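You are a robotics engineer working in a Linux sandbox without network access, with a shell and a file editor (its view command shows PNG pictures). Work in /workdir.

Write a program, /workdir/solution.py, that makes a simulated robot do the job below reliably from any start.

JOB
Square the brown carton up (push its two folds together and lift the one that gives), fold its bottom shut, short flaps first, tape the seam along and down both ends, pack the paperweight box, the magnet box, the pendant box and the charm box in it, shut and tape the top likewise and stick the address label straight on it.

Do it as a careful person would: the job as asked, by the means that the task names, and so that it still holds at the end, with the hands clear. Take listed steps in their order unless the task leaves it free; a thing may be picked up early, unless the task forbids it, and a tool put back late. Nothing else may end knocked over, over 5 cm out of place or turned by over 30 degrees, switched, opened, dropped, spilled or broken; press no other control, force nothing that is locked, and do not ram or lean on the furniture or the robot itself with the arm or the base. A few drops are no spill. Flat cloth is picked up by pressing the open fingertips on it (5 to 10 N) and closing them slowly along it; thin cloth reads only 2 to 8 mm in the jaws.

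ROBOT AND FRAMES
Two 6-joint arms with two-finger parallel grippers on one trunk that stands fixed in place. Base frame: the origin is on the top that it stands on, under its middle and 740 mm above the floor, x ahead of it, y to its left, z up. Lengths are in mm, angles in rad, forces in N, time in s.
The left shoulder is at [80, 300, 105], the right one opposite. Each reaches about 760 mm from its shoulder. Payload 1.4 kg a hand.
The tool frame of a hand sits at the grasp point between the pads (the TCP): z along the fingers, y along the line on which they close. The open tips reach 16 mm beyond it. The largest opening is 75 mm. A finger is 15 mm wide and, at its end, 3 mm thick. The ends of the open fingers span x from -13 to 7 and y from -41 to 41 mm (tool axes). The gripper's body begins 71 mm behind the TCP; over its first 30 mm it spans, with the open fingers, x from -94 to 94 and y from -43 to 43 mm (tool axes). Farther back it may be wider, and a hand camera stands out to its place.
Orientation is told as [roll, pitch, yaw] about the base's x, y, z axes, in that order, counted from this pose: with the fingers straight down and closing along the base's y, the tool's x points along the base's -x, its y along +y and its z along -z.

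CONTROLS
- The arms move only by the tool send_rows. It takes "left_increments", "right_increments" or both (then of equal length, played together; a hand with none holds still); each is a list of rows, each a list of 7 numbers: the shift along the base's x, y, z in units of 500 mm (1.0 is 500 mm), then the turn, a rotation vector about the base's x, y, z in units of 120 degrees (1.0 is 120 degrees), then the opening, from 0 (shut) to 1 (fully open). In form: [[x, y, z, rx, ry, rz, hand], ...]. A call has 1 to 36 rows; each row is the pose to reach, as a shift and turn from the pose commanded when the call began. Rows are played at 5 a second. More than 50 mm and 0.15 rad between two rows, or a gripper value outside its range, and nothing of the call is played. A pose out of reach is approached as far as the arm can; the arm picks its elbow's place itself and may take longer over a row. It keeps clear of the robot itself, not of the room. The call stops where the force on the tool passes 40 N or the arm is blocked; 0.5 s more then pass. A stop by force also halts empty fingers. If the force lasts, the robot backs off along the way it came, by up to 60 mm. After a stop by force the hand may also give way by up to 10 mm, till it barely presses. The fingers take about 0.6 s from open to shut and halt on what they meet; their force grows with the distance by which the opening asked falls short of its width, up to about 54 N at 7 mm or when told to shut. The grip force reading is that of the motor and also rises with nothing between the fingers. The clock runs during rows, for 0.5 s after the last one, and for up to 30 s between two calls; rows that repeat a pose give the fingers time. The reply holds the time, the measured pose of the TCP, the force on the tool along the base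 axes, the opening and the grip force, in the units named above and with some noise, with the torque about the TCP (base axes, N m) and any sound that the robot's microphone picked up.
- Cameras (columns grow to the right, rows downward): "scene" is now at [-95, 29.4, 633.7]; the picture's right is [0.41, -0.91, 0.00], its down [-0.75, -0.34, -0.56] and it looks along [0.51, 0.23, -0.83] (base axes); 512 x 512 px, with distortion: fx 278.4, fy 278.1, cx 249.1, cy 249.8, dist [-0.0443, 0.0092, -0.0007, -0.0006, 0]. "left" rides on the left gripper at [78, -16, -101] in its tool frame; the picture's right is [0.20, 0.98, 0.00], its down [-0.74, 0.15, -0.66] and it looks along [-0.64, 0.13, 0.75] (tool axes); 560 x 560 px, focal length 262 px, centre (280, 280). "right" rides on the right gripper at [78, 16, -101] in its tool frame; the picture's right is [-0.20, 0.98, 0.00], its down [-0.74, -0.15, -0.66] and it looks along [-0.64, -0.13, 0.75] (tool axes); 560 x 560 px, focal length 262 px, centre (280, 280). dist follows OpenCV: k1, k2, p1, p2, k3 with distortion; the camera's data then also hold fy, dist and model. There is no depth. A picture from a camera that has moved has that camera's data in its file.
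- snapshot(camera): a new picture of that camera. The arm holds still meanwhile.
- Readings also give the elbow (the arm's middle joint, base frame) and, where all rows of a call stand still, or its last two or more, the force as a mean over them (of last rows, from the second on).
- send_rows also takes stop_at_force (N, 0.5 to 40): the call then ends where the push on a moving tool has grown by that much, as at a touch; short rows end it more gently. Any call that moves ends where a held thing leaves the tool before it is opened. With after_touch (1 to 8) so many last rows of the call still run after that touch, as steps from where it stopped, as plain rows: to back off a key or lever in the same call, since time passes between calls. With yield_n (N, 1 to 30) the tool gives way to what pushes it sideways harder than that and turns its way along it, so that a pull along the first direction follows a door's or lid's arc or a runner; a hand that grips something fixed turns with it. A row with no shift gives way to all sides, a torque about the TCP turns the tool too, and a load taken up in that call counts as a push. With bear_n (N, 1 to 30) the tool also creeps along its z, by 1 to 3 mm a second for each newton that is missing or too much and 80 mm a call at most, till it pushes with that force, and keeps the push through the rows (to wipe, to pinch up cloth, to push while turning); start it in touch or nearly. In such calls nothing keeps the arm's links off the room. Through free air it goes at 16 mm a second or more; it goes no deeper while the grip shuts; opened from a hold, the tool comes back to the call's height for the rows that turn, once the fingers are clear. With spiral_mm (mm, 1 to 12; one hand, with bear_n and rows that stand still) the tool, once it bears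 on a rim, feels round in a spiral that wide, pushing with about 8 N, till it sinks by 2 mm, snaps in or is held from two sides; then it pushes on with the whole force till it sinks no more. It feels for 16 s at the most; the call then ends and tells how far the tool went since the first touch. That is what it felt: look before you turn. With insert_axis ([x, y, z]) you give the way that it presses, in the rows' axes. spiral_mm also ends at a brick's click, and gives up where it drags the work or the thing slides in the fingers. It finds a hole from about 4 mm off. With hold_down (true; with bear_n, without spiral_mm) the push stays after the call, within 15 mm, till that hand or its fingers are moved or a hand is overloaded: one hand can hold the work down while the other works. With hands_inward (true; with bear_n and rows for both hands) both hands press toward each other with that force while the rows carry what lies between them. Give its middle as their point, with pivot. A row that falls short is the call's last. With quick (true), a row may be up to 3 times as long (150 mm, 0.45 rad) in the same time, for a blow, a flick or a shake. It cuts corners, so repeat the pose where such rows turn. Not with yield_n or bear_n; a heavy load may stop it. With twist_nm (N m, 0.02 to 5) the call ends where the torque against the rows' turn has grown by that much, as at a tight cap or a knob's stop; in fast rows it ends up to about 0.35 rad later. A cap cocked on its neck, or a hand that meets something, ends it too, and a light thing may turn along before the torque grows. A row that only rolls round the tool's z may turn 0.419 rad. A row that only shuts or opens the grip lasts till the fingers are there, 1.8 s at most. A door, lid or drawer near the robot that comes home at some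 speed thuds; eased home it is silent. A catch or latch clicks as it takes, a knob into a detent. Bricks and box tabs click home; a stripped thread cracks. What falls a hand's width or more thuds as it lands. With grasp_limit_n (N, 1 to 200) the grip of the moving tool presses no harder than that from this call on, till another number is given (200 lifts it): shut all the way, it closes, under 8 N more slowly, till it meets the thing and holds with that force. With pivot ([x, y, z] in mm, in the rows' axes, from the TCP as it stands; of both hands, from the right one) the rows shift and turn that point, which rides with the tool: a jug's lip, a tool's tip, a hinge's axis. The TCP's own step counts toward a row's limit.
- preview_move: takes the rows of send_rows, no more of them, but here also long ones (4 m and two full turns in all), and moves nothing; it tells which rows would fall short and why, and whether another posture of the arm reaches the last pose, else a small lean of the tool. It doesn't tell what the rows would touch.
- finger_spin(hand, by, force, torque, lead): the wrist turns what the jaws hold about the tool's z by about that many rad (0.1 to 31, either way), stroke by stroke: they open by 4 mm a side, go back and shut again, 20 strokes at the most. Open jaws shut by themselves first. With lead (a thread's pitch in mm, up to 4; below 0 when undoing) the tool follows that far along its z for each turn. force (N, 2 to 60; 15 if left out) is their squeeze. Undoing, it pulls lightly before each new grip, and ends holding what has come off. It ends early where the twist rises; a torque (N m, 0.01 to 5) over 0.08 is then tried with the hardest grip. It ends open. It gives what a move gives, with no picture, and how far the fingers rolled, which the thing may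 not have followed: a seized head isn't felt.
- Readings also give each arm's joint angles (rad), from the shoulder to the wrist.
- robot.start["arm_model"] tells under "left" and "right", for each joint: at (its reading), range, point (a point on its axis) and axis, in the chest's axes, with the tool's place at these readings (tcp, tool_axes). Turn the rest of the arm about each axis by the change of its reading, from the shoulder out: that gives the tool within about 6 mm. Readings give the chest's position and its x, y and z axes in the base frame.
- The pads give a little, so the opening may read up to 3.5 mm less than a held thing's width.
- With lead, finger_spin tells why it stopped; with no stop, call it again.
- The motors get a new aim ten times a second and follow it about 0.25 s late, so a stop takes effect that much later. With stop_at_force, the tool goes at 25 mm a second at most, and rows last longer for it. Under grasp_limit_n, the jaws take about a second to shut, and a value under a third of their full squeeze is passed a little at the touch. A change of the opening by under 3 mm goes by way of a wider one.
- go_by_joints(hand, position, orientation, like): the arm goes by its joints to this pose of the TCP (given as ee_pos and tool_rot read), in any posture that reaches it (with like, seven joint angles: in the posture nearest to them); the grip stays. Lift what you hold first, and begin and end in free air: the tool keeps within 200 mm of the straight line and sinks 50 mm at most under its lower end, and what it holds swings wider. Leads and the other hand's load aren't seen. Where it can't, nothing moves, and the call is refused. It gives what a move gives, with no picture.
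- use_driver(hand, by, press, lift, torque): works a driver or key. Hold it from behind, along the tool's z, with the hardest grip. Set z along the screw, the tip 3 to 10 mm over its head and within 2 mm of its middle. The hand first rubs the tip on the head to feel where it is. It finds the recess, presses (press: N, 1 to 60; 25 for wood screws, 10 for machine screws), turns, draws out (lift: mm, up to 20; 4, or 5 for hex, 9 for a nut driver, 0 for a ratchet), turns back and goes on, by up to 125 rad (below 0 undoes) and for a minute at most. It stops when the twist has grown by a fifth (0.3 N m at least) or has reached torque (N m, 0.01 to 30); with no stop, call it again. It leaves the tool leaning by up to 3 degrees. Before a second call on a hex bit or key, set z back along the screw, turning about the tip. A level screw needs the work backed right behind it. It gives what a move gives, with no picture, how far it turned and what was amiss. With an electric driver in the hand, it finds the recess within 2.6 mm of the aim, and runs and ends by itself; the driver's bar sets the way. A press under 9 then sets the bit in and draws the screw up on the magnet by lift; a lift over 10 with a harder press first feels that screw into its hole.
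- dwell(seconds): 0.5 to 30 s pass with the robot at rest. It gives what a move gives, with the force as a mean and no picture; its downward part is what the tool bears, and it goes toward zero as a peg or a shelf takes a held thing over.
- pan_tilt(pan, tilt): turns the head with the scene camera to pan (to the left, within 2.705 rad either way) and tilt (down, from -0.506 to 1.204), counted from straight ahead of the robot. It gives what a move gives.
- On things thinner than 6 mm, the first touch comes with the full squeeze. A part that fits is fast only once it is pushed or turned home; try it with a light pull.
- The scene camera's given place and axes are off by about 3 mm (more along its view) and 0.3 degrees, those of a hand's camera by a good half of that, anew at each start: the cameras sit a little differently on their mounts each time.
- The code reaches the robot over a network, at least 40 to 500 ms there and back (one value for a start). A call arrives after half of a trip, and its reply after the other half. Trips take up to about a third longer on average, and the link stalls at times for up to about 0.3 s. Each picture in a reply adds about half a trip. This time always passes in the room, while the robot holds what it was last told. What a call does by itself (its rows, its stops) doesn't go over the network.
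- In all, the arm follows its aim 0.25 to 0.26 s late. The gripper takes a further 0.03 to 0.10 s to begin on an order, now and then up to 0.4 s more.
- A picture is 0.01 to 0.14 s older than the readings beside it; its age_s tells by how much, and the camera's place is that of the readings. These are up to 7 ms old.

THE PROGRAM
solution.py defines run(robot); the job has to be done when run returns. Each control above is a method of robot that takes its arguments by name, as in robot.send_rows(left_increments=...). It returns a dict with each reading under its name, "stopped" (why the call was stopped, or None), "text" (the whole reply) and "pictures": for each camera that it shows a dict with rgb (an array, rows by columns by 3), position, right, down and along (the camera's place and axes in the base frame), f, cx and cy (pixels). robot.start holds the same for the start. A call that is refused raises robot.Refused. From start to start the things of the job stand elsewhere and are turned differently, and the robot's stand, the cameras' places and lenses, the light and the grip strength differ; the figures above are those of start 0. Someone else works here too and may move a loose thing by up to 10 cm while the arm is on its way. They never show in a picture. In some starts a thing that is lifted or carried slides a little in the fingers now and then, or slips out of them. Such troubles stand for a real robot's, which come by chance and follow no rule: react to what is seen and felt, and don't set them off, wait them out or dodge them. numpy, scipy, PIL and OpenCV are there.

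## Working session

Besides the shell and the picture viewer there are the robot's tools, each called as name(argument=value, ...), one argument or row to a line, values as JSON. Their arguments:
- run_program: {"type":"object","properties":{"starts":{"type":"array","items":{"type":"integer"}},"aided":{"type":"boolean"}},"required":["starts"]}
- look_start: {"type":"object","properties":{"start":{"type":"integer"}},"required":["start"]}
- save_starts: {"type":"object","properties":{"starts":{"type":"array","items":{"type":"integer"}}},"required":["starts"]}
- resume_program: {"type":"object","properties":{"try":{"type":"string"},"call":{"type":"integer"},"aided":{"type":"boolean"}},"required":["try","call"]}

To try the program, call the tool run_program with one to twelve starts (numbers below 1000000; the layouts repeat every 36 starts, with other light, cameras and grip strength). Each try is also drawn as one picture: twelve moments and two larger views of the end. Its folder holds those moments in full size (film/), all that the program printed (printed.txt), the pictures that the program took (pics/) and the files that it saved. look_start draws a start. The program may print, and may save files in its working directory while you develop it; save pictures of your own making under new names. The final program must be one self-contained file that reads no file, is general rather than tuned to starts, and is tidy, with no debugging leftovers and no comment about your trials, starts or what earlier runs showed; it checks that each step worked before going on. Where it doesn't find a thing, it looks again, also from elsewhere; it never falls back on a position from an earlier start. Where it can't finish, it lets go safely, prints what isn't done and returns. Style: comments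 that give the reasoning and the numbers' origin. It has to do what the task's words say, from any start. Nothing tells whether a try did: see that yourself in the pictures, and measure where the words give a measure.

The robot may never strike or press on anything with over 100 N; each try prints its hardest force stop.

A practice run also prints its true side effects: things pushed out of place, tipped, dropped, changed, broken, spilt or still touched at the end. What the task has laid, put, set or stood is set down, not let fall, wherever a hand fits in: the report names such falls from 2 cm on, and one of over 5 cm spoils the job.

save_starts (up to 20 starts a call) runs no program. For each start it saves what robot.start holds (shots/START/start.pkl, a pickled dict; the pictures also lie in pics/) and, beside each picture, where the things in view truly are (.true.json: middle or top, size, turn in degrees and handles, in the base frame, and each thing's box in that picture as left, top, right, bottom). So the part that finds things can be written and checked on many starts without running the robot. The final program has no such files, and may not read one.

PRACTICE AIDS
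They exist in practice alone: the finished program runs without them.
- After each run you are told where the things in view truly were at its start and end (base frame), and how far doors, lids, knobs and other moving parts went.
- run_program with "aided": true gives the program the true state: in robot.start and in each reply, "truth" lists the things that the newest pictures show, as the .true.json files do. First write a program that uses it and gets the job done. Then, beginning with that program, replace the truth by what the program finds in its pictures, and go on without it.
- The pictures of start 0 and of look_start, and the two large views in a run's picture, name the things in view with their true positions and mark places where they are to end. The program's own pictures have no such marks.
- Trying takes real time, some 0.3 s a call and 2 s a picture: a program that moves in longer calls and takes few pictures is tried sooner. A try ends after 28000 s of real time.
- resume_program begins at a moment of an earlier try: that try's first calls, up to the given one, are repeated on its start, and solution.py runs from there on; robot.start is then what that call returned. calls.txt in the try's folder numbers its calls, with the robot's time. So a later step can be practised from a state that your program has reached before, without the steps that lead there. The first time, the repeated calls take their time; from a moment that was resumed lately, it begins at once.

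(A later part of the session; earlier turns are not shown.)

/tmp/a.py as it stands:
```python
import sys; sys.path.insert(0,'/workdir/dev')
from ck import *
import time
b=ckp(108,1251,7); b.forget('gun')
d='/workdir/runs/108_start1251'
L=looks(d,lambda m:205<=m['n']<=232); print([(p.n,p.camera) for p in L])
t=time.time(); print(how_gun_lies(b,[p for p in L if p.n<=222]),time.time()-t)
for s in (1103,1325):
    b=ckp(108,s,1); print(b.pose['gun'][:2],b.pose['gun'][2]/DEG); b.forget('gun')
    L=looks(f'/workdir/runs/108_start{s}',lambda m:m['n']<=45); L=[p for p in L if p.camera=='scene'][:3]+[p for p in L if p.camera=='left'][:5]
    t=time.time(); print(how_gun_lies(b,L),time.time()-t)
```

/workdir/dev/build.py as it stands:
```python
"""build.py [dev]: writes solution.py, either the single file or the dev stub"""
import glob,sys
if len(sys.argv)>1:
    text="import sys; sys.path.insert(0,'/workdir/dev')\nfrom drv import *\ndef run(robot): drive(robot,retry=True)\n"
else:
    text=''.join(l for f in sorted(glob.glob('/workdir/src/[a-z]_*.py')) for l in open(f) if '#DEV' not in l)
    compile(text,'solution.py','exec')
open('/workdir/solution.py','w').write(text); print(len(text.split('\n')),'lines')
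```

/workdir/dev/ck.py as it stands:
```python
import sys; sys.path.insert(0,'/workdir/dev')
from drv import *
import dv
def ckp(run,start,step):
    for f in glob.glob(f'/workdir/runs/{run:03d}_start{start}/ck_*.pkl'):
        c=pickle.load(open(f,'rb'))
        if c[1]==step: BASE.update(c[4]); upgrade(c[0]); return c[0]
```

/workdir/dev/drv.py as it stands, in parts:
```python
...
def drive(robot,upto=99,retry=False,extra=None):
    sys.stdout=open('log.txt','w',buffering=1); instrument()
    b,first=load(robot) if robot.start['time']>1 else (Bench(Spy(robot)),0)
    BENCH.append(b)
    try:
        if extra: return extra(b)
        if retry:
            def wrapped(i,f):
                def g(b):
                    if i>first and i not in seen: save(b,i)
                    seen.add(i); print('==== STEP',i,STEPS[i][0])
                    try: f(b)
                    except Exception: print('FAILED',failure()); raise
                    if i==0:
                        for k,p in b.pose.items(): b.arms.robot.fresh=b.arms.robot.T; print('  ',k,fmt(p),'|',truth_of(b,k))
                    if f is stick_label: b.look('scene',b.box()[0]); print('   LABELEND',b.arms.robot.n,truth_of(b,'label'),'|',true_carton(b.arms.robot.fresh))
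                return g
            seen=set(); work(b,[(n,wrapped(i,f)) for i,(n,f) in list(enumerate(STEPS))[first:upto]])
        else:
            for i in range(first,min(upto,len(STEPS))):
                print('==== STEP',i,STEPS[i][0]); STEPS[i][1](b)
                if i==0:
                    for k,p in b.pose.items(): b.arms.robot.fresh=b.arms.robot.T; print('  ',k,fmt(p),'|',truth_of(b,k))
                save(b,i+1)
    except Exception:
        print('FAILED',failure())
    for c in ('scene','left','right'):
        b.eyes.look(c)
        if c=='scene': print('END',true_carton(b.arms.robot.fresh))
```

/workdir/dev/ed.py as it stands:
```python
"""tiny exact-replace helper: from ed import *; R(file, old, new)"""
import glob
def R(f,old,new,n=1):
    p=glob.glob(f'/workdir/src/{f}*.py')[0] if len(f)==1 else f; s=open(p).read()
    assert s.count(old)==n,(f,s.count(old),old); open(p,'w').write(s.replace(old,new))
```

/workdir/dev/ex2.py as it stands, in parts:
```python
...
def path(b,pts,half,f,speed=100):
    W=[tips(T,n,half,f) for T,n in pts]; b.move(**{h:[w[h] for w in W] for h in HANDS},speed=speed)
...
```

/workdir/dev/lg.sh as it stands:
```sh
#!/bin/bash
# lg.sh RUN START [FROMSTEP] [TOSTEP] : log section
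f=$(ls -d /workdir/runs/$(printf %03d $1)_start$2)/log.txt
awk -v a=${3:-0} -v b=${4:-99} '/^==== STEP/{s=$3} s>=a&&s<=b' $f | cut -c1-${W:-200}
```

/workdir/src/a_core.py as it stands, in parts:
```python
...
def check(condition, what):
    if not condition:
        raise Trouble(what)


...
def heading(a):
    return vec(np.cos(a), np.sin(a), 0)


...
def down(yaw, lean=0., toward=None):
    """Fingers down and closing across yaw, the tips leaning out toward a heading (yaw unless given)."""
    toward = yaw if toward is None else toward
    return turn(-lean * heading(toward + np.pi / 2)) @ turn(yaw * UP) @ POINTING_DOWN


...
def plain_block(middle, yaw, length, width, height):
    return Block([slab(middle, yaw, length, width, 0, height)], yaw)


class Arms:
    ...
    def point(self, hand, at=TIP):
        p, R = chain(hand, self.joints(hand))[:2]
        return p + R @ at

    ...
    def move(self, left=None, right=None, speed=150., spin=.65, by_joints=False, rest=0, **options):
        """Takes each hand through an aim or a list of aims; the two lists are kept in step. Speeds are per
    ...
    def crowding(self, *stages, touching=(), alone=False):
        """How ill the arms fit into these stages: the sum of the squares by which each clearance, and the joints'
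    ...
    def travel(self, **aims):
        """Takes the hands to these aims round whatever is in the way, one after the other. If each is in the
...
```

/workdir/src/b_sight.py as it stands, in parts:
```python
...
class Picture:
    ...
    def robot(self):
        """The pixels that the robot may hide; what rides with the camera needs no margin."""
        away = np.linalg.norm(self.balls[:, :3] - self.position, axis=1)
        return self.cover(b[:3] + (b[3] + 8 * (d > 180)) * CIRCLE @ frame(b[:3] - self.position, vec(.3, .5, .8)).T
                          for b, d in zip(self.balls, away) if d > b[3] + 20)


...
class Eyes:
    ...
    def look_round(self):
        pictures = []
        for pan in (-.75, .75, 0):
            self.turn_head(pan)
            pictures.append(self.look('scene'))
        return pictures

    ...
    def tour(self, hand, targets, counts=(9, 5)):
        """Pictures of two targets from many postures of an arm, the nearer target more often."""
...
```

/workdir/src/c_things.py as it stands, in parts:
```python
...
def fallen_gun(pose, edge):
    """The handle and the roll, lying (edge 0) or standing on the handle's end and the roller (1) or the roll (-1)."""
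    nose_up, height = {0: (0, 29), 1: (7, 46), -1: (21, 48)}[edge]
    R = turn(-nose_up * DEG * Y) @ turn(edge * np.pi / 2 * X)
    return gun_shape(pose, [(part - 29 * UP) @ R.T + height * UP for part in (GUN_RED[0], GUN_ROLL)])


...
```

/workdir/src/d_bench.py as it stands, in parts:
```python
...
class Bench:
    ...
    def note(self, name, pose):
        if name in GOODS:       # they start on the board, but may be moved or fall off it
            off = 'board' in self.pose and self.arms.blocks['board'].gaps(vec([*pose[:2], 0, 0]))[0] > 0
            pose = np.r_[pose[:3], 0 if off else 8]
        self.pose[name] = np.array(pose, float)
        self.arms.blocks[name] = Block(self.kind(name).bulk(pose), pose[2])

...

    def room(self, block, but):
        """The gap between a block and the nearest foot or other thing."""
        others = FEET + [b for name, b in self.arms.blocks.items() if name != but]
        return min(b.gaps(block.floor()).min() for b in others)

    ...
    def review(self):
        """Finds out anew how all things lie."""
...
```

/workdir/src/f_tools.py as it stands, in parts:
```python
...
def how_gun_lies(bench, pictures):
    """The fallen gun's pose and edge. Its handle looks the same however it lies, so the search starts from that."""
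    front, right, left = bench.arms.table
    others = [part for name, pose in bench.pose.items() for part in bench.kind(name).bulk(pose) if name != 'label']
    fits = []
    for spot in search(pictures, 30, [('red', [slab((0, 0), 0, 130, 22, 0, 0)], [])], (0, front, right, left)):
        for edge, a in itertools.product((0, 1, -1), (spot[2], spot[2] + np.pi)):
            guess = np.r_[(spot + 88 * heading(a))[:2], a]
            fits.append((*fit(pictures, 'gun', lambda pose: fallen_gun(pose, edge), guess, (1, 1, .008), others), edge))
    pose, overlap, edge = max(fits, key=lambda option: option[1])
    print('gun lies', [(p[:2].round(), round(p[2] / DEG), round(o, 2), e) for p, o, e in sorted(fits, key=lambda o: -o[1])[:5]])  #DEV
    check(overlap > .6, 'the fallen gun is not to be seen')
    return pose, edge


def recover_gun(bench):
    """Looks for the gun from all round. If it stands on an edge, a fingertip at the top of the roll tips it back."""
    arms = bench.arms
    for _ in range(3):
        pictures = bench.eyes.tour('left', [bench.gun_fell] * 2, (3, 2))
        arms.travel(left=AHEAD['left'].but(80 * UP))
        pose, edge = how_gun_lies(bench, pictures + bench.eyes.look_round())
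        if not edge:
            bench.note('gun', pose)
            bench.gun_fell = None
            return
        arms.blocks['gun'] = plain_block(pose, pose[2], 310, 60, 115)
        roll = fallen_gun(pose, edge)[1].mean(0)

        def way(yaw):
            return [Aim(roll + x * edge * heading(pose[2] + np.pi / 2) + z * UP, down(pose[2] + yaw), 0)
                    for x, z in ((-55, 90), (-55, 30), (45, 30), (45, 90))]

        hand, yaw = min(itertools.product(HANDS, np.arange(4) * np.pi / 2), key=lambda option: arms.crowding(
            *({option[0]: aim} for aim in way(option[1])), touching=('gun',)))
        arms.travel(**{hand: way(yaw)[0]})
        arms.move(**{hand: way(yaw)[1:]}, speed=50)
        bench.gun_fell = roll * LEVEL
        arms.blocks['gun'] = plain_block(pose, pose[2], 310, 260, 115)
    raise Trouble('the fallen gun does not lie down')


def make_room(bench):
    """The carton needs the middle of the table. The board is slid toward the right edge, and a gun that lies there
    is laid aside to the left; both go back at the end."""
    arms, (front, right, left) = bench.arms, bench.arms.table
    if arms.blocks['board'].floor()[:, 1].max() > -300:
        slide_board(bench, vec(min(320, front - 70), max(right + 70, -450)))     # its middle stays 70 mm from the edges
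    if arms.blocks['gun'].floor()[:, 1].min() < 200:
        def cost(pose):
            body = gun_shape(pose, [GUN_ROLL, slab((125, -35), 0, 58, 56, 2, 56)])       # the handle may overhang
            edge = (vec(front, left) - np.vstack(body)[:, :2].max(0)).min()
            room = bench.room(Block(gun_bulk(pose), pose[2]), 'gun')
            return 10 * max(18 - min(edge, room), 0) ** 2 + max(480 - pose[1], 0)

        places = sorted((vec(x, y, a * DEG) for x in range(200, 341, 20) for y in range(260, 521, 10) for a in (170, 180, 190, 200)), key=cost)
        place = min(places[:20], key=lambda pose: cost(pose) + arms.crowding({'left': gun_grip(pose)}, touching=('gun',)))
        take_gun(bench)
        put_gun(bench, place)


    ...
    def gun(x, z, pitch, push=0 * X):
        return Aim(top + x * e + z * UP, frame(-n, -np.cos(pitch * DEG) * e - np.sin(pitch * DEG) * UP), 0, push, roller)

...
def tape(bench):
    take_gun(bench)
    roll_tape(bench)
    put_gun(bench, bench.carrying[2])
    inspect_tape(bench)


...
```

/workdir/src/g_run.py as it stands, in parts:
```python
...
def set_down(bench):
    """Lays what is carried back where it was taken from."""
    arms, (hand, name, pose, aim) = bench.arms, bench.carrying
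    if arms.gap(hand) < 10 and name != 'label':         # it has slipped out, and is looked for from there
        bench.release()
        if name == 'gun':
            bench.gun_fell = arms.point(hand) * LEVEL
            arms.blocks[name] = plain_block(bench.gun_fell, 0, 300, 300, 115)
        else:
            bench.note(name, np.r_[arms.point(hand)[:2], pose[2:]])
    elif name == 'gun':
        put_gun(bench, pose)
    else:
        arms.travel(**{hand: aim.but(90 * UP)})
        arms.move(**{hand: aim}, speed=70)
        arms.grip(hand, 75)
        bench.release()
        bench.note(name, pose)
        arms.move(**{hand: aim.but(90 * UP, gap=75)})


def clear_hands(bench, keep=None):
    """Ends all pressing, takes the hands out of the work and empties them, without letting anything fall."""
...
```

```bash
cd /workdir && cat > /tmp/e.py <<'E'
import sys; sys.path.insert(0,'/workdir/dev')
from ed import R
R('c','''GUN_GRIP, GUN_ROLLER,''','''GUN_TAPE = [np.array([(*end, z) for end in ends for z in (5, 53)]) for ends in (((80, 47), (118, -26)), ((118, -26), (155, -48)))]
GUN_GRIP, GUN_ROLLER,''')
R('c','''"""The handle and the roll, lying (edge 0)''','''"""The coloured parts, lying (edge 0)''')
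R('c','''(GUN_RED[0], GUN_ROLL)])''','''(GUN_RED[0], GUN_ROLL, *GUN_TAPE)])''')
E
python /tmp/e.py && python /tmp/a.py
```

```text
[(206, 'scene'), (208, 'scene'), (210, 'scene'), (213, 'scene'), (214, 'left'), (218, 'scene'), (220, 'scene'), (222, 'scene'), (225, 'scene'), (226, 'left'), (228, 'scene'), (229, 'left'), (231, 'scene'), (232, 'left')]
gun lies [(array([171., 599.]), 186, np.float64(0.91), 1), (array([171., 599.]), 186, np.float64(0.91), 1), (array([165., 597.]), 185, np.float64(0.81), -1), (array([165., 597.]), 185, np.float64(0.81), -1), (array([155., 615.]), 6, np.float64(0.65), 0)]
(array([171.4, 598.6,   3.2]), 1) 14.974973201751709
[170.4 522.4] -179.39793994463065
gun lies [(array([168., 535.]), 184, np.float64(0.83), 0), (array([168., 535.]), 184, np.float64(0.83), 0), (array([170., 530.]), 201, np.float64(0.59), 1), (array([166., 526.]), 202, np.float64(0.59), -1), (array([173., 530.]), 202, np.float64(0.58), 1)]
(array([168.3, 534.7,   3.2]), 0) 15.87319827079773
[244.2 -14.8] -179.73216984146433
gun lies [(array([242.,  -8.]), 181, np.float64(0.8), 0), (array([242.,  -8.]), 181, np.float64(0.8), 0), (array([184., -54.]), 44, np.float64(0.69), 0), (array([250.,   4.]), 181, np.float64(0.67), 1), (array([249.,   4.]), 181, np.float64(0.67), 1)]
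(array([241.5,  -7.9,   3.2]), 0) 16.78503680229187
```

```bash
cd /workdir && sed -i "s/^    BENCH.append(b)/    BENCH.append(b)\n    if upto<0: upto=first-upto/" dev/drv.py && cat > solution.py <<'E'
import sys; sys.path.insert(0,'/workdir/dev')
from drv import *
def run(robot): drive(robot,upto=-1,retry=True)
E
```

```text
(no output)
```

resume_program(
  try="108_start1251",
  call=184,
  aided=true,
)

```text
start 1251: the program ran to its end; ended at 726 s after 195 calls; force stops 0; side effects: order goods was pushed out of place; picture: runs/109_start1251/film.png
truly, at the start (base frame, mm): paperweight box middle [131.0, -116.0, 28.0], turned 1.0 degrees; brown carton inside top [248.0, 231.0, 74.0], turned 92.0 degrees; magnet box middle [231.0, -120.0, 28.0], turned -7.0 degrees; pendant box middle [134.0, -16.0, 28.0], turned -4.0 degrees; charm box middle [234.0, -20.0, 28.0], turned 4.0 degrees; address label middle [312.0, 691.0, 75.0], turned 94.0 degrees; brown carton front bottom flap middle [289.0, 233.0, 2.0], turned to 0.0 degrees (shut 90.0, open 0.0); brown carton back bottom flap middle [284.0, 373.0, 11.0], turned to 0.0 degrees (shut 90.0, open 0.0); brown carton left bottom flap middle [287.0, 202.0, 8.0], turned to 0.0 degrees (shut 90.0, open 0.0); brown carton back wall middle [198.0, 369.0, 11.0], turned to 178.0 degrees (shut 90.0, open 0.0); brown carton left wall middle [204.0, 199.0, 8.0], turned to 2.0 degrees (shut 90.0, open 0.0); brown carton front top flap middle [117.0, 226.0, 2.0], turned to 0.0 degrees (shut 90.0, open 0.0); brown carton left top flap middle [122.0, 196.0, 8.0], turned to 0.0 degrees (shut 90.0, open 0.0); brown carton back top flap middle [111.0, 366.0, 11.0], turned to 0.0 degrees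 (shut 90.0, open 0.0); goods board middle [182.0, -68.0, 4.0], turned -2.0 degrees; red tape gun middle [165.0, 537.0, 29.0], turned -179.0 degrees
truly, at the end (base frame, mm): brown carton middle [314.0, -107.0, 122.0], turned 15.0 degrees; paperweight box middle [264.0, -340.0, 28.0], turned 0.0 degrees; brown carton inside top [296.0, -38.0, 166.0], turned 15.0 degrees; magnet box middle [364.0, -344.0, 28.0], turned -8.0 degrees; pendant box middle [269.0, -240.0, 28.0], turned -5.0 degrees; charm box middle [369.0, -245.0, 28.0], turned 3.0 degrees; address label middle [312.0, 691.0, 75.0], turned 94.0 degrees; red tape gun middle [266.0, 455.0, 46.0], turned -111.0 degrees; goods board middle [316.0, -292.0, 4.0], turned -3.0 degrees; brown carton front bottom flap middle [308.0, -83.0, 198.0], turned to 44.7 degrees (shut 90.0, open 0.0); label feeder middle [286.0, 689.0, 38.0], turned 94.0 degrees; brown carton front top flap middle [314.0, -107.0, 35.0], turned to 0.9 degrees (shut 90.0, open 0.0); brown carton left bottom flap middle [236.0, -56.0, 167.0], turned to 91.3 degrees (shut 90.0, open 0.0); brown carton left wall middle [201.0, -63.0, 122.0], turned to 87.2 degrees (shut 90.0, open 0.0); brown carton right bottom flap middle [363.0, -19.0, 168.0], turned to 89.8 degrees (shut 90.0, open 0.0); brown carton back wall middle [284.0, 33.0, 122.0], turned to 92.8 degrees (shut 90.0, open 0.0)
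truly, parts that move: brown carton front bottom flap turns from 90 (shut) to 0 (open) degrees: 0 at the start, 0 to 88.1 on the way, 44.7 at the end; brown carton back bottom flap turns from 90 (shut) to 0 (open) degrees: 0 at the start, -0.2 to 87.4 on the way, 44.3 at the end; brown carton left bottom flap turns from 90 (shut) to 0 (open) degrees: 0 at the start, 0 to 172 on the way, 91.3 at the end; brown carton back wall turns from 90 (shut) to 0 (open) degrees: 178 at the start, 45 to 178 on the way, 92.8 at the end; brown carton left wall turns from 90 (shut) to 0 (open) degrees: 2 at the start, 2 to 135 on the way, 87.2 at the end; brown carton front top flap turns from 90 (shut) to 0 (open) degrees: 0 at the start, 0 to 0.9 on the way, 0.9 at the end; brown carton left top flap turns from 90 (shut) to 0 (open) degrees: 0 at the start, 0 to 5.6 on the way, 1.3 at the end; brown carton back top flap turns from 90 (shut) to 0 (open) degrees: 0 at the start, 0 to 2.5 on the way, 0.9 at the end
```

resume_program(
  try="108_start1325",
  call=112,
  aided=true,
)

```text
start 1325: the program ran to its end; ended at 209 s after 22 calls; force stops 0; side effects: none; picture: runs/110_start1325/film.png
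truly, at the start (base frame, mm): paperweight box middle [284.0, -597.0, 28.0], turned -136.0 degrees; brown carton inside top [322.0, -340.0, 74.0], turned 90.0 degrees; magnet box middle [209.0, -664.0, 28.0], turned -144.0 degrees; pendant box middle [351.0, -672.0, 28.0], turned -141.0 degrees; charm box middle [276.0, -739.0, 28.0], turned -133.0 degrees; address label middle [308.0, 125.0, 75.0], turned 90.0 degrees; brown carton front bottom flap middle [363.0, -340.0, 2.0], turned to 0.0 degrees (shut 90.0, open 0.0); brown carton left bottom flap middle [359.0, -370.0, 8.0], turned to 0.0 degrees (shut 90.0, open 0.0); brown carton back bottom flap middle [363.0, -200.0, 11.0], turned to 0.0 degrees (shut 90.0, open 0.0); brown carton left wall middle [277.0, -370.0, 8.0], turned to 2.0 degrees (shut 90.0, open 0.0); brown carton back wall middle [277.0, -200.0, 11.0], turned to 178.0 degrees (shut 90.0, open 0.0); label feeder middle [282.0, 125.0, 38.0], turned 90.0 degrees; brown carton front top flap middle [191.0, -340.0, 2.0], turned to 0.0 degrees (shut 90.0, open 0.0); brown carton left top flap middle [195.0, -370.0, 8.0], turned to 0.0 degrees (shut 90.0, open 0.0); brown carton back top flap middle [191.0, -200.0, 11.0], turned to 0.0 degrees (shut 90.0, open 0.0); red tape gun middle [242.0, -15.0, 29.0], turned 180.0 degrees
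truly, at the end (base frame, mm): brown carton middle [311.0, -132.0, 2.0], turned 88.0 degrees; magnet box middle [209.0, -664.0, 28.0], turned -144.0 degrees; pendant box middle [351.0, -672.0, 28.0], turned -141.0 degrees; address label middle [308.0, 125.0, 75.0], turned 90.0 degrees; brown carton left wall middle [307.0, -223.0, 73.0], turned to 80.5 degrees (shut 90.0, open 0.0); brown carton right wall middle [315.0, -19.0, 73.0], turned to 80.5 degrees (shut 90.0, open 0.0); brown carton left bottom flap middle [390.0, -225.0, 73.0], turned to 0.4 degrees (shut 90.0, open 0.0); brown carton left top flap middle [225.0, -219.0, 73.0], turned to 1.3 degrees (shut 90.0, open 0.0); brown carton right top flap middle [232.0, -16.0, 72.0], turned to -0.1 degrees (shut 90.0, open 0.0); brown carton back wall middle [311.0, -109.0, 144.0], turned to 99.5 degrees (shut 90.0, open 0.0); brown carton back top flap middle [225.0, -106.0, 143.0], turned to 0.5 degrees (shut 90.0, open 0.0); brown carton right bottom flap middle [397.0, -22.0, 72.0], turned to 0.0 degrees (shut 90.0, open 0.0); label feeder middle [282.0, 125.0, 38.0], turned 90.0 degrees; brown carton back bottom flap middle [398.0, -113.0, 144.0], turned to 0.0 degrees (shut 90.0, open 0.0); brown carton front top flap middle [224.0, -129.0, 2.0], turned to 0.1 degrees (shut 90.0, open 0.0); red tape gun middle [302.0, 322.0, 29.0], turned -160.0 degrees
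truly, parts that move: brown carton front bottom flap turns from 90 (shut) to 0 (open) degrees: 0 at the start, -0.1 to 0.4 on the way, 0.4 at the end; brown carton left bottom flap turns from 90 (shut) to 0 (open) degrees: 0 at the start, 0 to 0.5 on the way, 0.4 at the end; brown carton back bottom flap turns from 90 (shut) to 0 (open) degrees: 0 at the start, 0 to 0 on the way, 0 at the end; brown carton left wall turns from 90 (shut) to 0 (open) degrees: 2 at the start, 2 to 135 on the way, 80.5 at the end; brown carton back wall turns from 90 (shut) to 0 (open) degrees: 178 at the start, 45 to 178 on the way, 99.5 at the end; brown carton front top flap turns from 90 (shut) to 0 (open) degrees: 0 at the start, 0 to 0.1 on the way, 0.1 at the end; brown carton left top flap turns from 90 (shut) to 0 (open) degrees: 0 at the start, 0 to 6.4 on the way, 1.3 at the end; brown carton back top flap turns from 90 (shut) to 0 (open) degrees: 0 at the start, 0 to 0.6 on the way, 0.5 at the end
```

```bash
cd /workdir; W=150 dev/lg.sh 109 1251 | grep -v "roll_tape\|^   " | head -70; W=150 dev/lg.sh 110 1325 | grep -v "^   [a-bd-z]" | head -60
```

```text
resumed /workdir/runs/108_start1251/ck_273.1.pkl 0.619114712955688
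==== STEP 7 taping the bottom
185 276s pick_up:12 L [173 550 111] off[2 -4 -1] 1d F[-2 -2 -2] g60
188 SEE pick_up:13 gun [166. 537.] [-179.] ov 0.92 | true [165.0, 537.0, 29.0] -179.0 tilt 0
189 279s pick_up:16 L [204 553 86] off[-1 -4 -1] 1d F[-2 -1 1] g60
190 280s pick_up:17 L [207 557 65] off[2 1 3] 1d F[-1 0 0] g60
191 281s pick_up:17 L [206 555 63] off[2 -1 1] 0d F[1 1 1] g60
193 CONFIRM gun [166. 536.] [-178.] ov 0.92 was [166. 537.] [-179.]
194 283s pick_up:19 L [207 557 17] off[3 1 5] 1d F[-0 0 2] g60
195 284s pick_up:22 L [205 556 12] off[2 1 5] 1d F[-0 -0 1] g60
196 286s pick_up:23 L [205 556 11] off[2 1 4] 1d F[-0 2 3] g22
197 287s take_gun:49 L [202 555 122] off[-4 -1 -0] 1d F[-0 -1 -2] g22
  >> 198 stopped in row 3 (left hand): the held thing left the tool; the commanded pose is now the measured one
While taping the bottom: a move ended early (stopped in row 3 (left hand): the held thing left the tool; the commanded pose is now the measured one).
201 291s  L [190 552 127] off[-6 -1 4] 2d F[0 -0 0] g0
202 292s  R [333 -137 303] off[-0 0 0] 0d F[0 0 0] g0
203 294s  L [329 423 230] off[-1 3 0] 1d F[0 -0 0] g0
204 297s  R [332 -419 230] off[2 1 -0] 1d F[-0 0 -1] g0
215 314s recover_gun:96 L [399 289 229] off[-1 -1 -1] 11d F[-4 1 -5] g75
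gun lies [(array([171., 603.]), 184, np.float64(0.78), 1), (array([171., 603.]), 184, np.float64(0.78), 1), (array([164., 605.]), 178, np.float64(0.65
222 340s recover_gun:111 L [133 654 154] off[1 -2 5] 5d F[2 -1 1] g0
223 345s recover_gun:112 L [138 556 143] off[-1 -0 -6] 1d F[0 -0 -2] g0
234 360s recover_gun:96 L [397 292 228] off[-3 2 -2] 10d F[-2 1 -2] g75
gun lies [(array([182., 543.]), 206, np.float64(0.88), 1), (array([182., 543.]), 206, np.float64(0.88), 1), (array([182., 543.]), 206, np.float64(0.88
241 383s recover_gun:111 L [127 582 149] off[1 5 0] 3d F[2 4 2] g0
242 388s recover_gun:112 L [168 488 145] off[-2 1 -4] 2d F[-0 -0 -2] g0
247 396s recover_gun:96 L [399 293 229] off[-1 3 -1] 11d F[-3 0 -3] g75
gun lies [(array([216., 493.]), 227, np.float64(0.93), 1), (array([216., 493.]), 227, np.float64(0.93), 1), (array([166., 438.]), 48, np.float64(0.77)
254 414s recover_gun:111 L [152 505 149] off[0 1 0] 3d F[1 2 2] g0
255 419s recover_gun:112 L [223 437 146] off[-1 1 -3] 2d F[-0 1 -2] g0
While taping the bottom: the fallen gun does not lie down.
256 421s  L [223 437 145] off[-0 0 -0] 0d F[-0 -0 -1] g0
257 422s  R [331 -419 229] off[0 0 -0] 0d F[0 1 0] g0
258 423s  L [326 420 224] off[-4 -0 -6] 2d F[-2 -1 -3] g0
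259 424s  R [331 -420 229] off[1 0 -1] 0d F[-1 -1 -0] g0
260 428s recover_gun:96 L [399 291 232] off[-1 1 2] 11d F[2 1 4] g0
gun lies [(array([179., 335.]), 28, np.float64(0.62), 1), (array([181., 352.]), 29, np.float64(0.59), 0), (array([175., 334.]), 33, np.float64(0.59), 
267 443s recover_gun:111 L [237 302 150] off[-0 -2 1] 5d F[1 -0 2] g0
268 448s recover_gun:112 L [188 391 146] off[-1 -0 -3] 7d F[2 -1 -2] g0
269 455s recover_gun:96 L [398 292 231] off[-2 2 1] 11d F[-4 0 -6] g0
gun lies [(array([179., 335.]), 28, np.float64(0.62), 1), (array([182., 353.]), 29, np.float64(0.6), 0), (array([176., 334.]), 33, np.float64(0.59), -
276 470s recover_gun:111 L [237 302 151] off[1 -2 2] 6d F[1 -1 2] g0
277 476s recover_gun:112 L [189 391 146] off[-0 -0 -3] 7d F[1 -0 -1] g0
278 483s recover_gun:96 L [399 292 229] off[-1 2 -1] 11d F[-2 1 -1] g0
gun lies [(array([178., 334.]), 28, np.float64(0.61), 1), (array([179., 335.]), 29, np.float64(0.61), 1), (array([182., 353.]), 29, np.float64(0.59), 
285 498s recover_gun:111 L [238 301 147] off[2 -2 -2] 5d F[2 -0 2] g0
286 504s recover_gun:112 L [187 390 146] off[-1 -1 -3] 7d F[-0 -2 -3] g0
While taping the bottom: the fallen gun does not lie down.
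287 505s  L [187 390 146] off[0 -0 0] 0d F[-0 -1 0] g0
288 506s  R [332 -420 230] off[-0 -0 -0] 0d F[0 0 -1] g0
289 507s  L [186 390 178] off[-1 -0 -3] 11d F[1 -2 -4] g0
290 508s  L [187 390 212] off[0 0 -3] 21d F[-0 -0 -4] g0
291 510s  L [186 391 248] off[-1 1 -3] 30d F[-1 2 -1] g0
292 511s  L [187 391 282] off[-0 1 -3] 37d F[2 -1 -2] g0
293 512s  L [187 391 318] off[-0 1 -2] 44d F[0 -0 -1] g0
294 513s  L [186 391 355] off[-1 1 -1] 50d F[0 0 -3] g0
295 515s  L [187 388 391] off[0 -3 0] 56d F[-1 1 2] g0
296 516s  L [192 387 431] off[5 -3 5] 60d F[1 0 -3] g0
297 521s  L [328 419 234] off[-2 -1 4] 1d F[0 1 2] g0
298 522s  R [331 -421 230] off[1 -1 0] 0d F[0 -0 -0] g0
299 528s recover_gun:96 L [400 292 230] off[0 2 -0] 11d F[-4 -1 -5] g0
gun lies [(array([179., 334.]), 28, np.float64(0.61), 1), (array([181., 351.]), 29, np.float64(0.59), 0), (array([175., 334.]), 33, np.float64(0.58), 
306 543s recover_gun:111 L [239 303 151] off[3 1 3] 6d F[-0 -1 0] g0
307 548s recover_gun:112 L [188 391 145] off[-0 0 -3] 7d F[0 -1 -2] g0
308 555s recover_gun:96 L [396 290 230] off[-4 0 -0] 11d F[-5 1 -5] g0
gun lies [(array([178., 335.]), 28, np.float64(0.61), 1), (array([182., 353.]), 29, np.float64(0.59), 0), (array([174., 334.]), 32, np.float64(0.58), 
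315 570s recover_gun:111 L [238 305 151] off[2 2 2] 6d F[2 -0 2] g0
316 575s recover_gun:112 L [187 391 147] off[-1 -1 -2] 7d F[2 -2 -1] g0
317 582s recover_gun:96 L [398 290 232] off[-2 0 2] 11d F[-4 1 -3] g0
gun lies [(array([179., 335.]), 29, np.float64(0.62), 1), (array([179., 335.]), 29, np.float64(0.62), 1), (array([182., 353.]), 29, np.float64(0.59), 
resumed /workdir/runs/108_start1325/ck_174.1.pkl 0.5741657386774127
==== STEP 3 squaring the carton up
113 SEE lay_flat_carton:75 carton [ 307. -262.] [90.] ov 0.98 | true [ 306. -261.    8.] a=-90 ez=[-100.    0.   -0.] th=2 
114 178s open_carton:116 L [309 -79 59] off[1 -1 -4] 1d F[2 -2 -0] g6
115 180s open_carton:116 R [308 -450  67] off[3 -4 5] 1d F[2 -0 2] g0
116 181s open_carton:117 L [310 -80 29] off[2 -2 6] 1d F[-1 1 2] g6 R [306 -449  27] off[1 -3 5] 1d F[0 -1 0] g0
117 182s open_carton:117 L [309 -78 25] off[2 -2 2] 1d F[1 -2 1] g6 R [303 -445  24] off[-1 -3 2] 1d F[2 -2 1] g0
118 CONFIRM carton [ 306. -261.] [89.] ov 0.98 was [ 307. -262.] [90.]
119 184s open_carton:119 L [304 -72  2] off[-2 4 -1] 2d F[-2 0 0] g6 R [305 -446  4] off[1 -4 2] 1d F[1 -1 2] g0
120 186s open_carton:126 L [304 -72  1] off[-0 0 -0] 1d F[1 -1 2] g6 R [308 -424  2] off[3 -13  2] 3d F[1 -5 4] g0
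121 188s open_carton:128 R [310 -423  3] off[2 0 2] 1d F[-1 2 5] g0
122 189s open_carton:146 L [303 -77  5] off[-1 -5 4] 1d F[-1 8 -2] g5 R [308 -421  3] off[-2 2 -0] 0d F[1 -6 6] g0
123 190s open_carton:148 L [301 -76 22] off[-3 -4 -4] 1d F[-0 10 -4] g5 R [306 -419  3] off[-4 5 -0] 1d F[0 -9 4] g0
124 192s open_carton:148 L [300 -78 26] off[-4 -6 -1] 1d F[3 10 -1] g5 R [305 -418  3] off[-5 5 -1] 1d F[-1 -11  4] g0
125 193s open_carton:151 L [299 -100  80] off[-5 -9 4] 3d F[-1 11 2] g6 R [305 -417  4] off[-5 6 1] 2d F[-1 -11  0] g0
126 196s open_carton:155 L [303 -10 139] off[0 -6 -7] 1d F[2 -1 0] g6 R [305 -207  7] off[-5 7 4] 3d F[3 -4 -2] g0
127 198s set_creases:183 L [311 -27 127] off[-2 6 -8] 1d F[-3 4 1] g30
128 200s set_creases:185 R [308 -341 114] off[-1 4 1] 1d F[-1 3 -1] g0
129 203s set_creases:186 L [311 -109  95] off[-0 -0 3] 1d F[-3 6 1] g30
130 207s set_creases:187 L [300 35 198] off[1 -0 -7] 1d F[-0 -1 -2] g30
131 SEE square_up:198 carton [ 314. -130.] [88. 81.] ov 0.97 | true [ 311. -121.   73.] a=-92 ez=[-100.    4.   -0.] th=80 
END [ 311. -121.   73.] a=-92 ez=[-100.    4.   -0.] th=80 
```

```bash
cd /workdir && cat > /tmp/e.py <<'E'
import sys,re; sys.path.insert(0,'/workdir/dev')
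from ed import R
s=open('/workdir/src/f_tools.py').read()
old=s[s.index('def recover_gun'):s.index('def make_room')]
R('f',old,'''def tip_gun_over(bench, pose, edge):
    """Tips the standing gun onto its plate. The fingertip rises as it pushes the roll's face, like that face as it
    tips; a level push would only slide the gun."""
    arms, roll, toward = bench.arms, fallen_gun(pose, edge)[1].mean(0), pose[2] + edge * np.pi / 2
    arms.blocks['gun'] = plain_block(pose, pose[2], 310, 60, 115)

    def way(yaw, lean):
        return [Aim(roll + x * heading(toward) + z * UP, down(toward + yaw * DEG, lean * DEG, toward), 0)
                for x, z in ((-62, 90), (-62, -14), (10, 42), (45, 42), (45, 90))]

    hand, stance = min(itertools.product(HANDS, ((180, 0), (90, 25), (-90, 25), (0, 45))), key=lambda option: option[1][1] + arms.crowding(
        *({option[0]: aim} for aim in way(*option[1])), touching=('gun',)))
    arms.travel(**{hand: way(*stance)[0]})
    arms.move(**{hand: way(*stance)[1:]}, speed=60)
    bench.lose_gun(at(pose, 0, 60 * edge))


def recover_gun(bench):
    """Looks at the fallen gun from all round, and lays it flat if it has come to stand on an edge."""
    for attempt in range(3):
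        pictures = bench.eyes.tour('left', [bench.gun_fell] * 2, (4, 1 + bench.tries))
        pose, edge = how_gun_lies(bench, pictures + bench.eyes.look_round())
        if not edge:
            break
        check(attempt < 2, 'the fallen gun does not lie down')
        tip_gun_over(bench, pose, edge)
    bench.note('gun', pose)
    bench.gun_fell = None
    bench.arms.travel(**PARK)


''')
R('f',"check(overlap > .6, 'the fallen gun is not to be seen')","check(overlap > .7, 'the fallen gun is not to be seen')")
R('g','''            bench.gun_fell = arms.point(hand) * LEVEL
            arms.blocks[name] = plain_block(bench.gun_fell, 0, 300, 300, 115)
''','''            bench.lose_gun(arms.point(hand))
''')
R('g','''                    recover_gun(bench)
                    bench.arms.travel(**PARK)
''','''                    recover_gun(bench)
''')
R('d','''    def room(self, block, but):''','''    def lose_gun(self, place):
        """Notes about where the gun has fallen. With the usual clearance, this block covers it standing too."""
        self.gun_fell = place * LEVEL
        self.arms.blocks['gun'] = plain_block(place, 0, 240, 240, 82)

    def room(self, block, but):''')
E
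python /tmp/e.py && cat > solution.py <<'E'
import sys; sys.path.insert(0,'/workdir/dev')
from drv import *
def once(b):
    try: tape(b)
    except Trouble as t: print(t)
    b.tries=1; clear_hands(b); recover_gun(b); b.review()
def run(robot): drive(robot,extra=once)
E
```

```text
(no output)
```

resume_program(
  try="108_start1251",
  call=184,
  aided=true,
)

```text
start 1251: the program ran to its end; ended at 390 s after 74 calls; force stops 0; side effects: order goods was pushed out of place; picture: runs/111_start1251/film.png
truly, at the start (base frame, mm): paperweight box middle [131.0, -116.0, 28.0], turned 1.0 degrees; brown carton inside top [248.0, 231.0, 74.0], turned 92.0 degrees; magnet box middle [231.0, -120.0, 28.0], turned -7.0 degrees; pendant box middle [134.0, -16.0, 28.0], turned -4.0 degrees; charm box middle [234.0, -20.0, 28.0], turned 4.0 degrees; address label middle [312.0, 691.0, 75.0], turned 94.0 degrees; brown carton front bottom flap middle [289.0, 233.0, 2.0], turned to 0.0 degrees (shut 90.0, open 0.0); brown carton back bottom flap middle [284.0, 373.0, 11.0], turned to 0.0 degrees (shut 90.0, open 0.0); brown carton left bottom flap middle [287.0, 202.0, 8.0], turned to 0.0 degrees (shut 90.0, open 0.0); brown carton back wall middle [198.0, 369.0, 11.0], turned to 178.0 degrees (shut 90.0, open 0.0); brown carton left wall middle [204.0, 199.0, 8.0], turned to 2.0 degrees (shut 90.0, open 0.0); brown carton front top flap middle [117.0, 226.0, 2.0], turned to 0.0 degrees (shut 90.0, open 0.0); brown carton left top flap middle [122.0, 196.0, 8.0], turned to 0.0 degrees (shut 90.0, open 0.0); brown carton back top flap middle [111.0, 366.0, 11.0], turned to 0.0 degrees (shut 90.0, open 0.0); goods board middle [182.0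, -68.0, 4.0], turned -2.0 degrees; red tape gun middle [165.0, 537.0, 29.0], turned -179.0 degrees
truly, at the end (base frame, mm): paperweight box middle [264.0, -340.0, 28.0], turned 0.0 degrees; brown carton inside top [295.0, -40.0, 166.0], turned 17.0 degrees; magnet box middle [364.0, -344.0, 28.0], turned -8.0 degrees; pendant box middle [269.0, -240.0, 28.0], turned -5.0 degrees; charm box middle [369.0, -245.0, 28.0], turned 3.0 degrees; address label middle [312.0, 691.0, 75.0], turned 94.0 degrees; goods board middle [316.0, -292.0, 4.0], turned -3.0 degrees; red tape gun middle [166.0, 540.0, 29.0], turned -179.0 degrees; brown carton front bottom flap middle [305.0, -74.0, 172.0], turned to 90.4 degrees (shut 90.0, open 0.0); label feeder middle [286.0, 689.0, 38.0], turned 94.0 degrees; brown carton left bottom flap middle [235.0, -60.0, 168.0], turned to 91.2 degrees (shut 90.0, open 0.0); brown carton left wall middle [200.0, -69.0, 122.0], turned to 87.3 degrees (shut 90.0, open 0.0); brown carton back wall middle [279.0, 31.0, 122.0], turned to 92.7 degrees (shut 90.0, open 0.0); brown carton back bottom flap middle [290.0, -3.0, 172.0], turned to 90.1 degrees (shut 90.0, open 0.0); brown carton left top flap middle [201.0, -68.0, 39.0], turned to 1.2 degrees (shut 90.0, open 0.0); brown carton back top flap middle [280.0, 30.0, 35.0], turned to 1.1 degrees (shut 90.0, open 0.0)
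truly, parts that move: brown carton front bottom flap turns from 90 (shut) to 0 (open) degrees: 0 at the start, 0 to 90.4 on the way, 90.4 at the end; brown carton back bottom flap turns from 90 (shut) to 0 (open) degrees: 0 at the start, 0 to 90.3 on the way, 90.1 at the end; brown carton left bottom flap turns from 90 (shut) to 0 (open) degrees: 0 at the start, 0 to 91.3 on the way, 91.2 at the end; brown carton back wall turns from 90 (shut) to 0 (open) degrees: 178 at the start, 92.7 to 178 on the way, 92.7 at the end; brown carton left wall turns from 90 (shut) to 0 (open) degrees: 2 at the start, 2 to 87.3 on the way, 87.3 at the end; brown carton front top flap turns from 90 (shut) to 0 (open) degrees: 0 at the start, 0 to 2.1 on the way, 1.1 at the end; brown carton left top flap turns from 90 (shut) to 0 (open) degrees: 0 at the start, 0 to 1.3 on the way, 1.2 at the end; brown carton back top flap turns from 90 (shut) to 0 (open) degrees: 0 at the start, 0 to 1.1 on the way, 1.1 at the end
```

```bash
cd /workdir; W=150 dev/lg.sh 111 1251 | tail -n +12 | head -50
```

```text
198 289s hold_shut:152 R [329 -120 365] off[1 -1 -7] 1d F[-2 0 -4] g0
199 291s hold_shut:152 R [358 -26 245] off[-1 -3 1] 1d F[-1 -2 -2] g75
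200 292s hold_shut:153 R [360 -24 229] off[0 -1 -3] 1d F[2 2 3] g75
201 292s hold_shut:153 R [359 -23 229] off[0 -2 -3] 1d F[1 1 2] g75
202 296s hold_shut:154 R [350 -26 165] off[-9 -5 -9] 3d F[-1 1 14] g52
204 SEE hold_shut:157 carton [300. -41.] [16. 90. 90. 90. -2.] ov 0.98 | true [298. -40. 121.] a=-164 ez=[   0.   -0. -100.] th=87 bb=90 fb=90 ft=2 lb
205 302s roll_tape:182 L [338 140 178] off[3 -1 0] 0d F[3 -2 -2] g22
206 304s roll_tape:182 L [264 67 361] off[4 -1 -3] 1d F[-2 -1 -6] g22
207 307s roll_tape:182 L [53 11 421] off[2 1 4] 1d F[1 -2 0] g22
208 309s roll_tape:182 L [160 -79 221] off[4 4 7] 1d F[1 2 -4] g22
211 311s roll_tape:184 L [167 -79 124] off[1 0 8] 1d F[0 -1 -2] g22
212 312s roll_tape:184 L [166 -81 116] off[2 -1 8] 1d F[1 0 -2] g22
213 314s roll_tape:187 L [193 -75 117] off[5 -2 1] 2d F[-7 -3 -4] g22 R [349 -26 164] off[-10 -5 -10] 3d F[2 0 14] g52
  >> 214 heard: rip
214 316s roll_tape:190 L [193 -70 165] off[1 2 -3] 1d F[-7 -0 -8] g22
215 317s roll_tape:200 L [221 -65 190] off[29 6 16] 6d F[-1 -0 -5] g22
  >> 216 heard: rip
216 320s roll_tape:205 L [223 -60 183] off[5 4 -6] 2d F[-0 1 -0] g22 R [351 -27 165] off[-8 -5 -9] 3d F[-2 -0 13] g52
  >> 217 heard: rip
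217 322s roll_tape:208 L [253 -53 182] off[3 3 -1] 1d F[-1 -0 2] g22
218 324s let_go_of_top:163 R [393 -147 244] off[-1 -1 -0] 0d F[-2 -0 -2] g52
  >> 219 heard: rip, rip, rip
219 329s roll_tape:212 L [356 -29 182] off[10 -1 -2] 3d F[-4 1 1] g22
220 331s roll_tape:214 R [251 -83 202] off[-3 -3 -2] 1d F[-1 -1 -1] g30
221 333s roll_tape:215 R [248 -92 172] off[-6 -12 -2] 3d F[-1 -0 14] g30
  >> 222 heard: rip
222 335s roll_tape:216 L [394 -15 181] off[-1 -1 -2] 2d F[-5 1 0] g22
223 339s roll_tape:220 L [427 -6 149] off[2 -1 7] 2d F[-5 1 -4] g22
  >> 224 heard: rip
224 341s roll_tape:223 L [407 -8 146] off[-3 2 -3] 2d F[13 0 -2] g22 R [249 -91 171] off[-6 -11 -3] 3d F[-4 -1 16] g30
  >> 225 heard: rip
225 345s roll_tape:225 L [405 -9 103] off[-3 1 -4] 1d F[9 2 -5] g22
  >> 226 heard: snap
226 346s roll_tape:231 L [405 -9 111] off[-3 1 -1] 2d F[12 2 -3] g22
227 348s roll_tape:234 L [411 -13 113] off[3 -3 1] 2d F[-3 0 -4] g22 R [247 -90 172] off[-7 -10 -2] 3d F[-2 -1 12] g29
228 349s roll_tape:236 L [437 -2 218] off[5 2 -6] 0d F[-3 1 -7] g22
229 352s let_go_of_top:163 R [292 -206 245] off[2 -0 1] 19d F[-0 1 1] g29
232 354s put_gun:65 L [443 90 485] off[8 -0 -3] 0d F[2 -1 -4] g22
233 356s put_gun:65 L [438 120 286] off[-2 -2 9] 2d F[0 -1 -2] g22
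234 360s put_gun:65 L [209 561 111] off[3 4 -1] 1d F[1 0 -5] g22
235 362s put_gun:66 L [208 560 38] off[2 3 6] 2d F[1 -1 -2] g22
236 363s put_gun:66 L [205 555 35] off[1 2 3] 1d F[1 2 -3] g22
237 364s put_gun:67 L [205 557 17] off[1 4 7] 1d F[-1 0 -2] g22
238 365s put_gun:69 L [206 556 16] off[2 3 4] 1d F[-0 1 -1] g22
239 368s put_gun:70 L [205 557 16] off[2 4 4] 1d F[-1 0 0] g60
240 369s put_gun:72 L [206 554 106] off[-0 -2 -6] 1d F[-0 -0 -2] g60
243 SEE put_gun:73 gun [166. 539.] [-178.] ov 0.93 | true [166.0, 540.0, 29.0] -179.0 tilt 0
245 SEE inspect_tape:257 carton [300. -40.] [17. 90. 90. 90. -3.] ov 0.97 | true [297. -39. 122.] a=-163 ez=[   0.    0. -100.] th=87 bb=90 fb=90 lb=9
248 378s inspect_tape:264 L [389 169 285] off[0 3 -7] 2d F[2 -0 -0] g73
250 382s inspect_tape:266 L [334 418 231] off[4 -2 1] 1d F[1 0 2] g73
```

```bash
cd /workdir && cat > /tmp/e.py <<'E'
import sys,re; sys.path.insert(0,'/workdir/dev')
from ed import R
R('a','''import contextlib
import copy
''','''"""Squares up a flat carton, tapes its bottom, packs four goods in it, tapes its top and labels it.

The things are found by fitting their outlines to their colours in the pictures. The arms are soft and their
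readings some millimetres off, so they are first calibrated on landmarks, and all work in touch is done with set
forces rather than set places. Each step checks its result by sight, feel or sound; one that fails is begun again.
"""
import contextlib
import copy
''')
R('g','''            except (Trouble, bench.arms.robot.Refused) as trouble:
                print(f'While {name}''','''            except failures as trouble:
                print(f'While {name}''')
R('g','''            except (Trouble, bench.arms.robot.Refused) as trouble:
                print(f'While letting''','''            except failures as trouble:
                print(f'While letting''')
R('g','''    for done, (name, step) in enumerate(steps):
''','''    failures = Trouble, bench.arms.robot.Refused, ValueError        # the last: no pose to choose from, or a fit without data
    for done, (name, step) in enumerate(steps):
''')
E
python /tmp/e.py && python dev/build.py && python -m pyflakes solution.py; awk 'length>130' solution.py | wc -l; python - <<'E'
import numpy as np; print(issubclass(np.linalg.LinAlgError,ValueError))
E
cp solution.py sol_112.py; rm -rf src_112; cp -r src src_112
```

```text
2191 lines
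19
True
python3.13: No module named pyflakes
```

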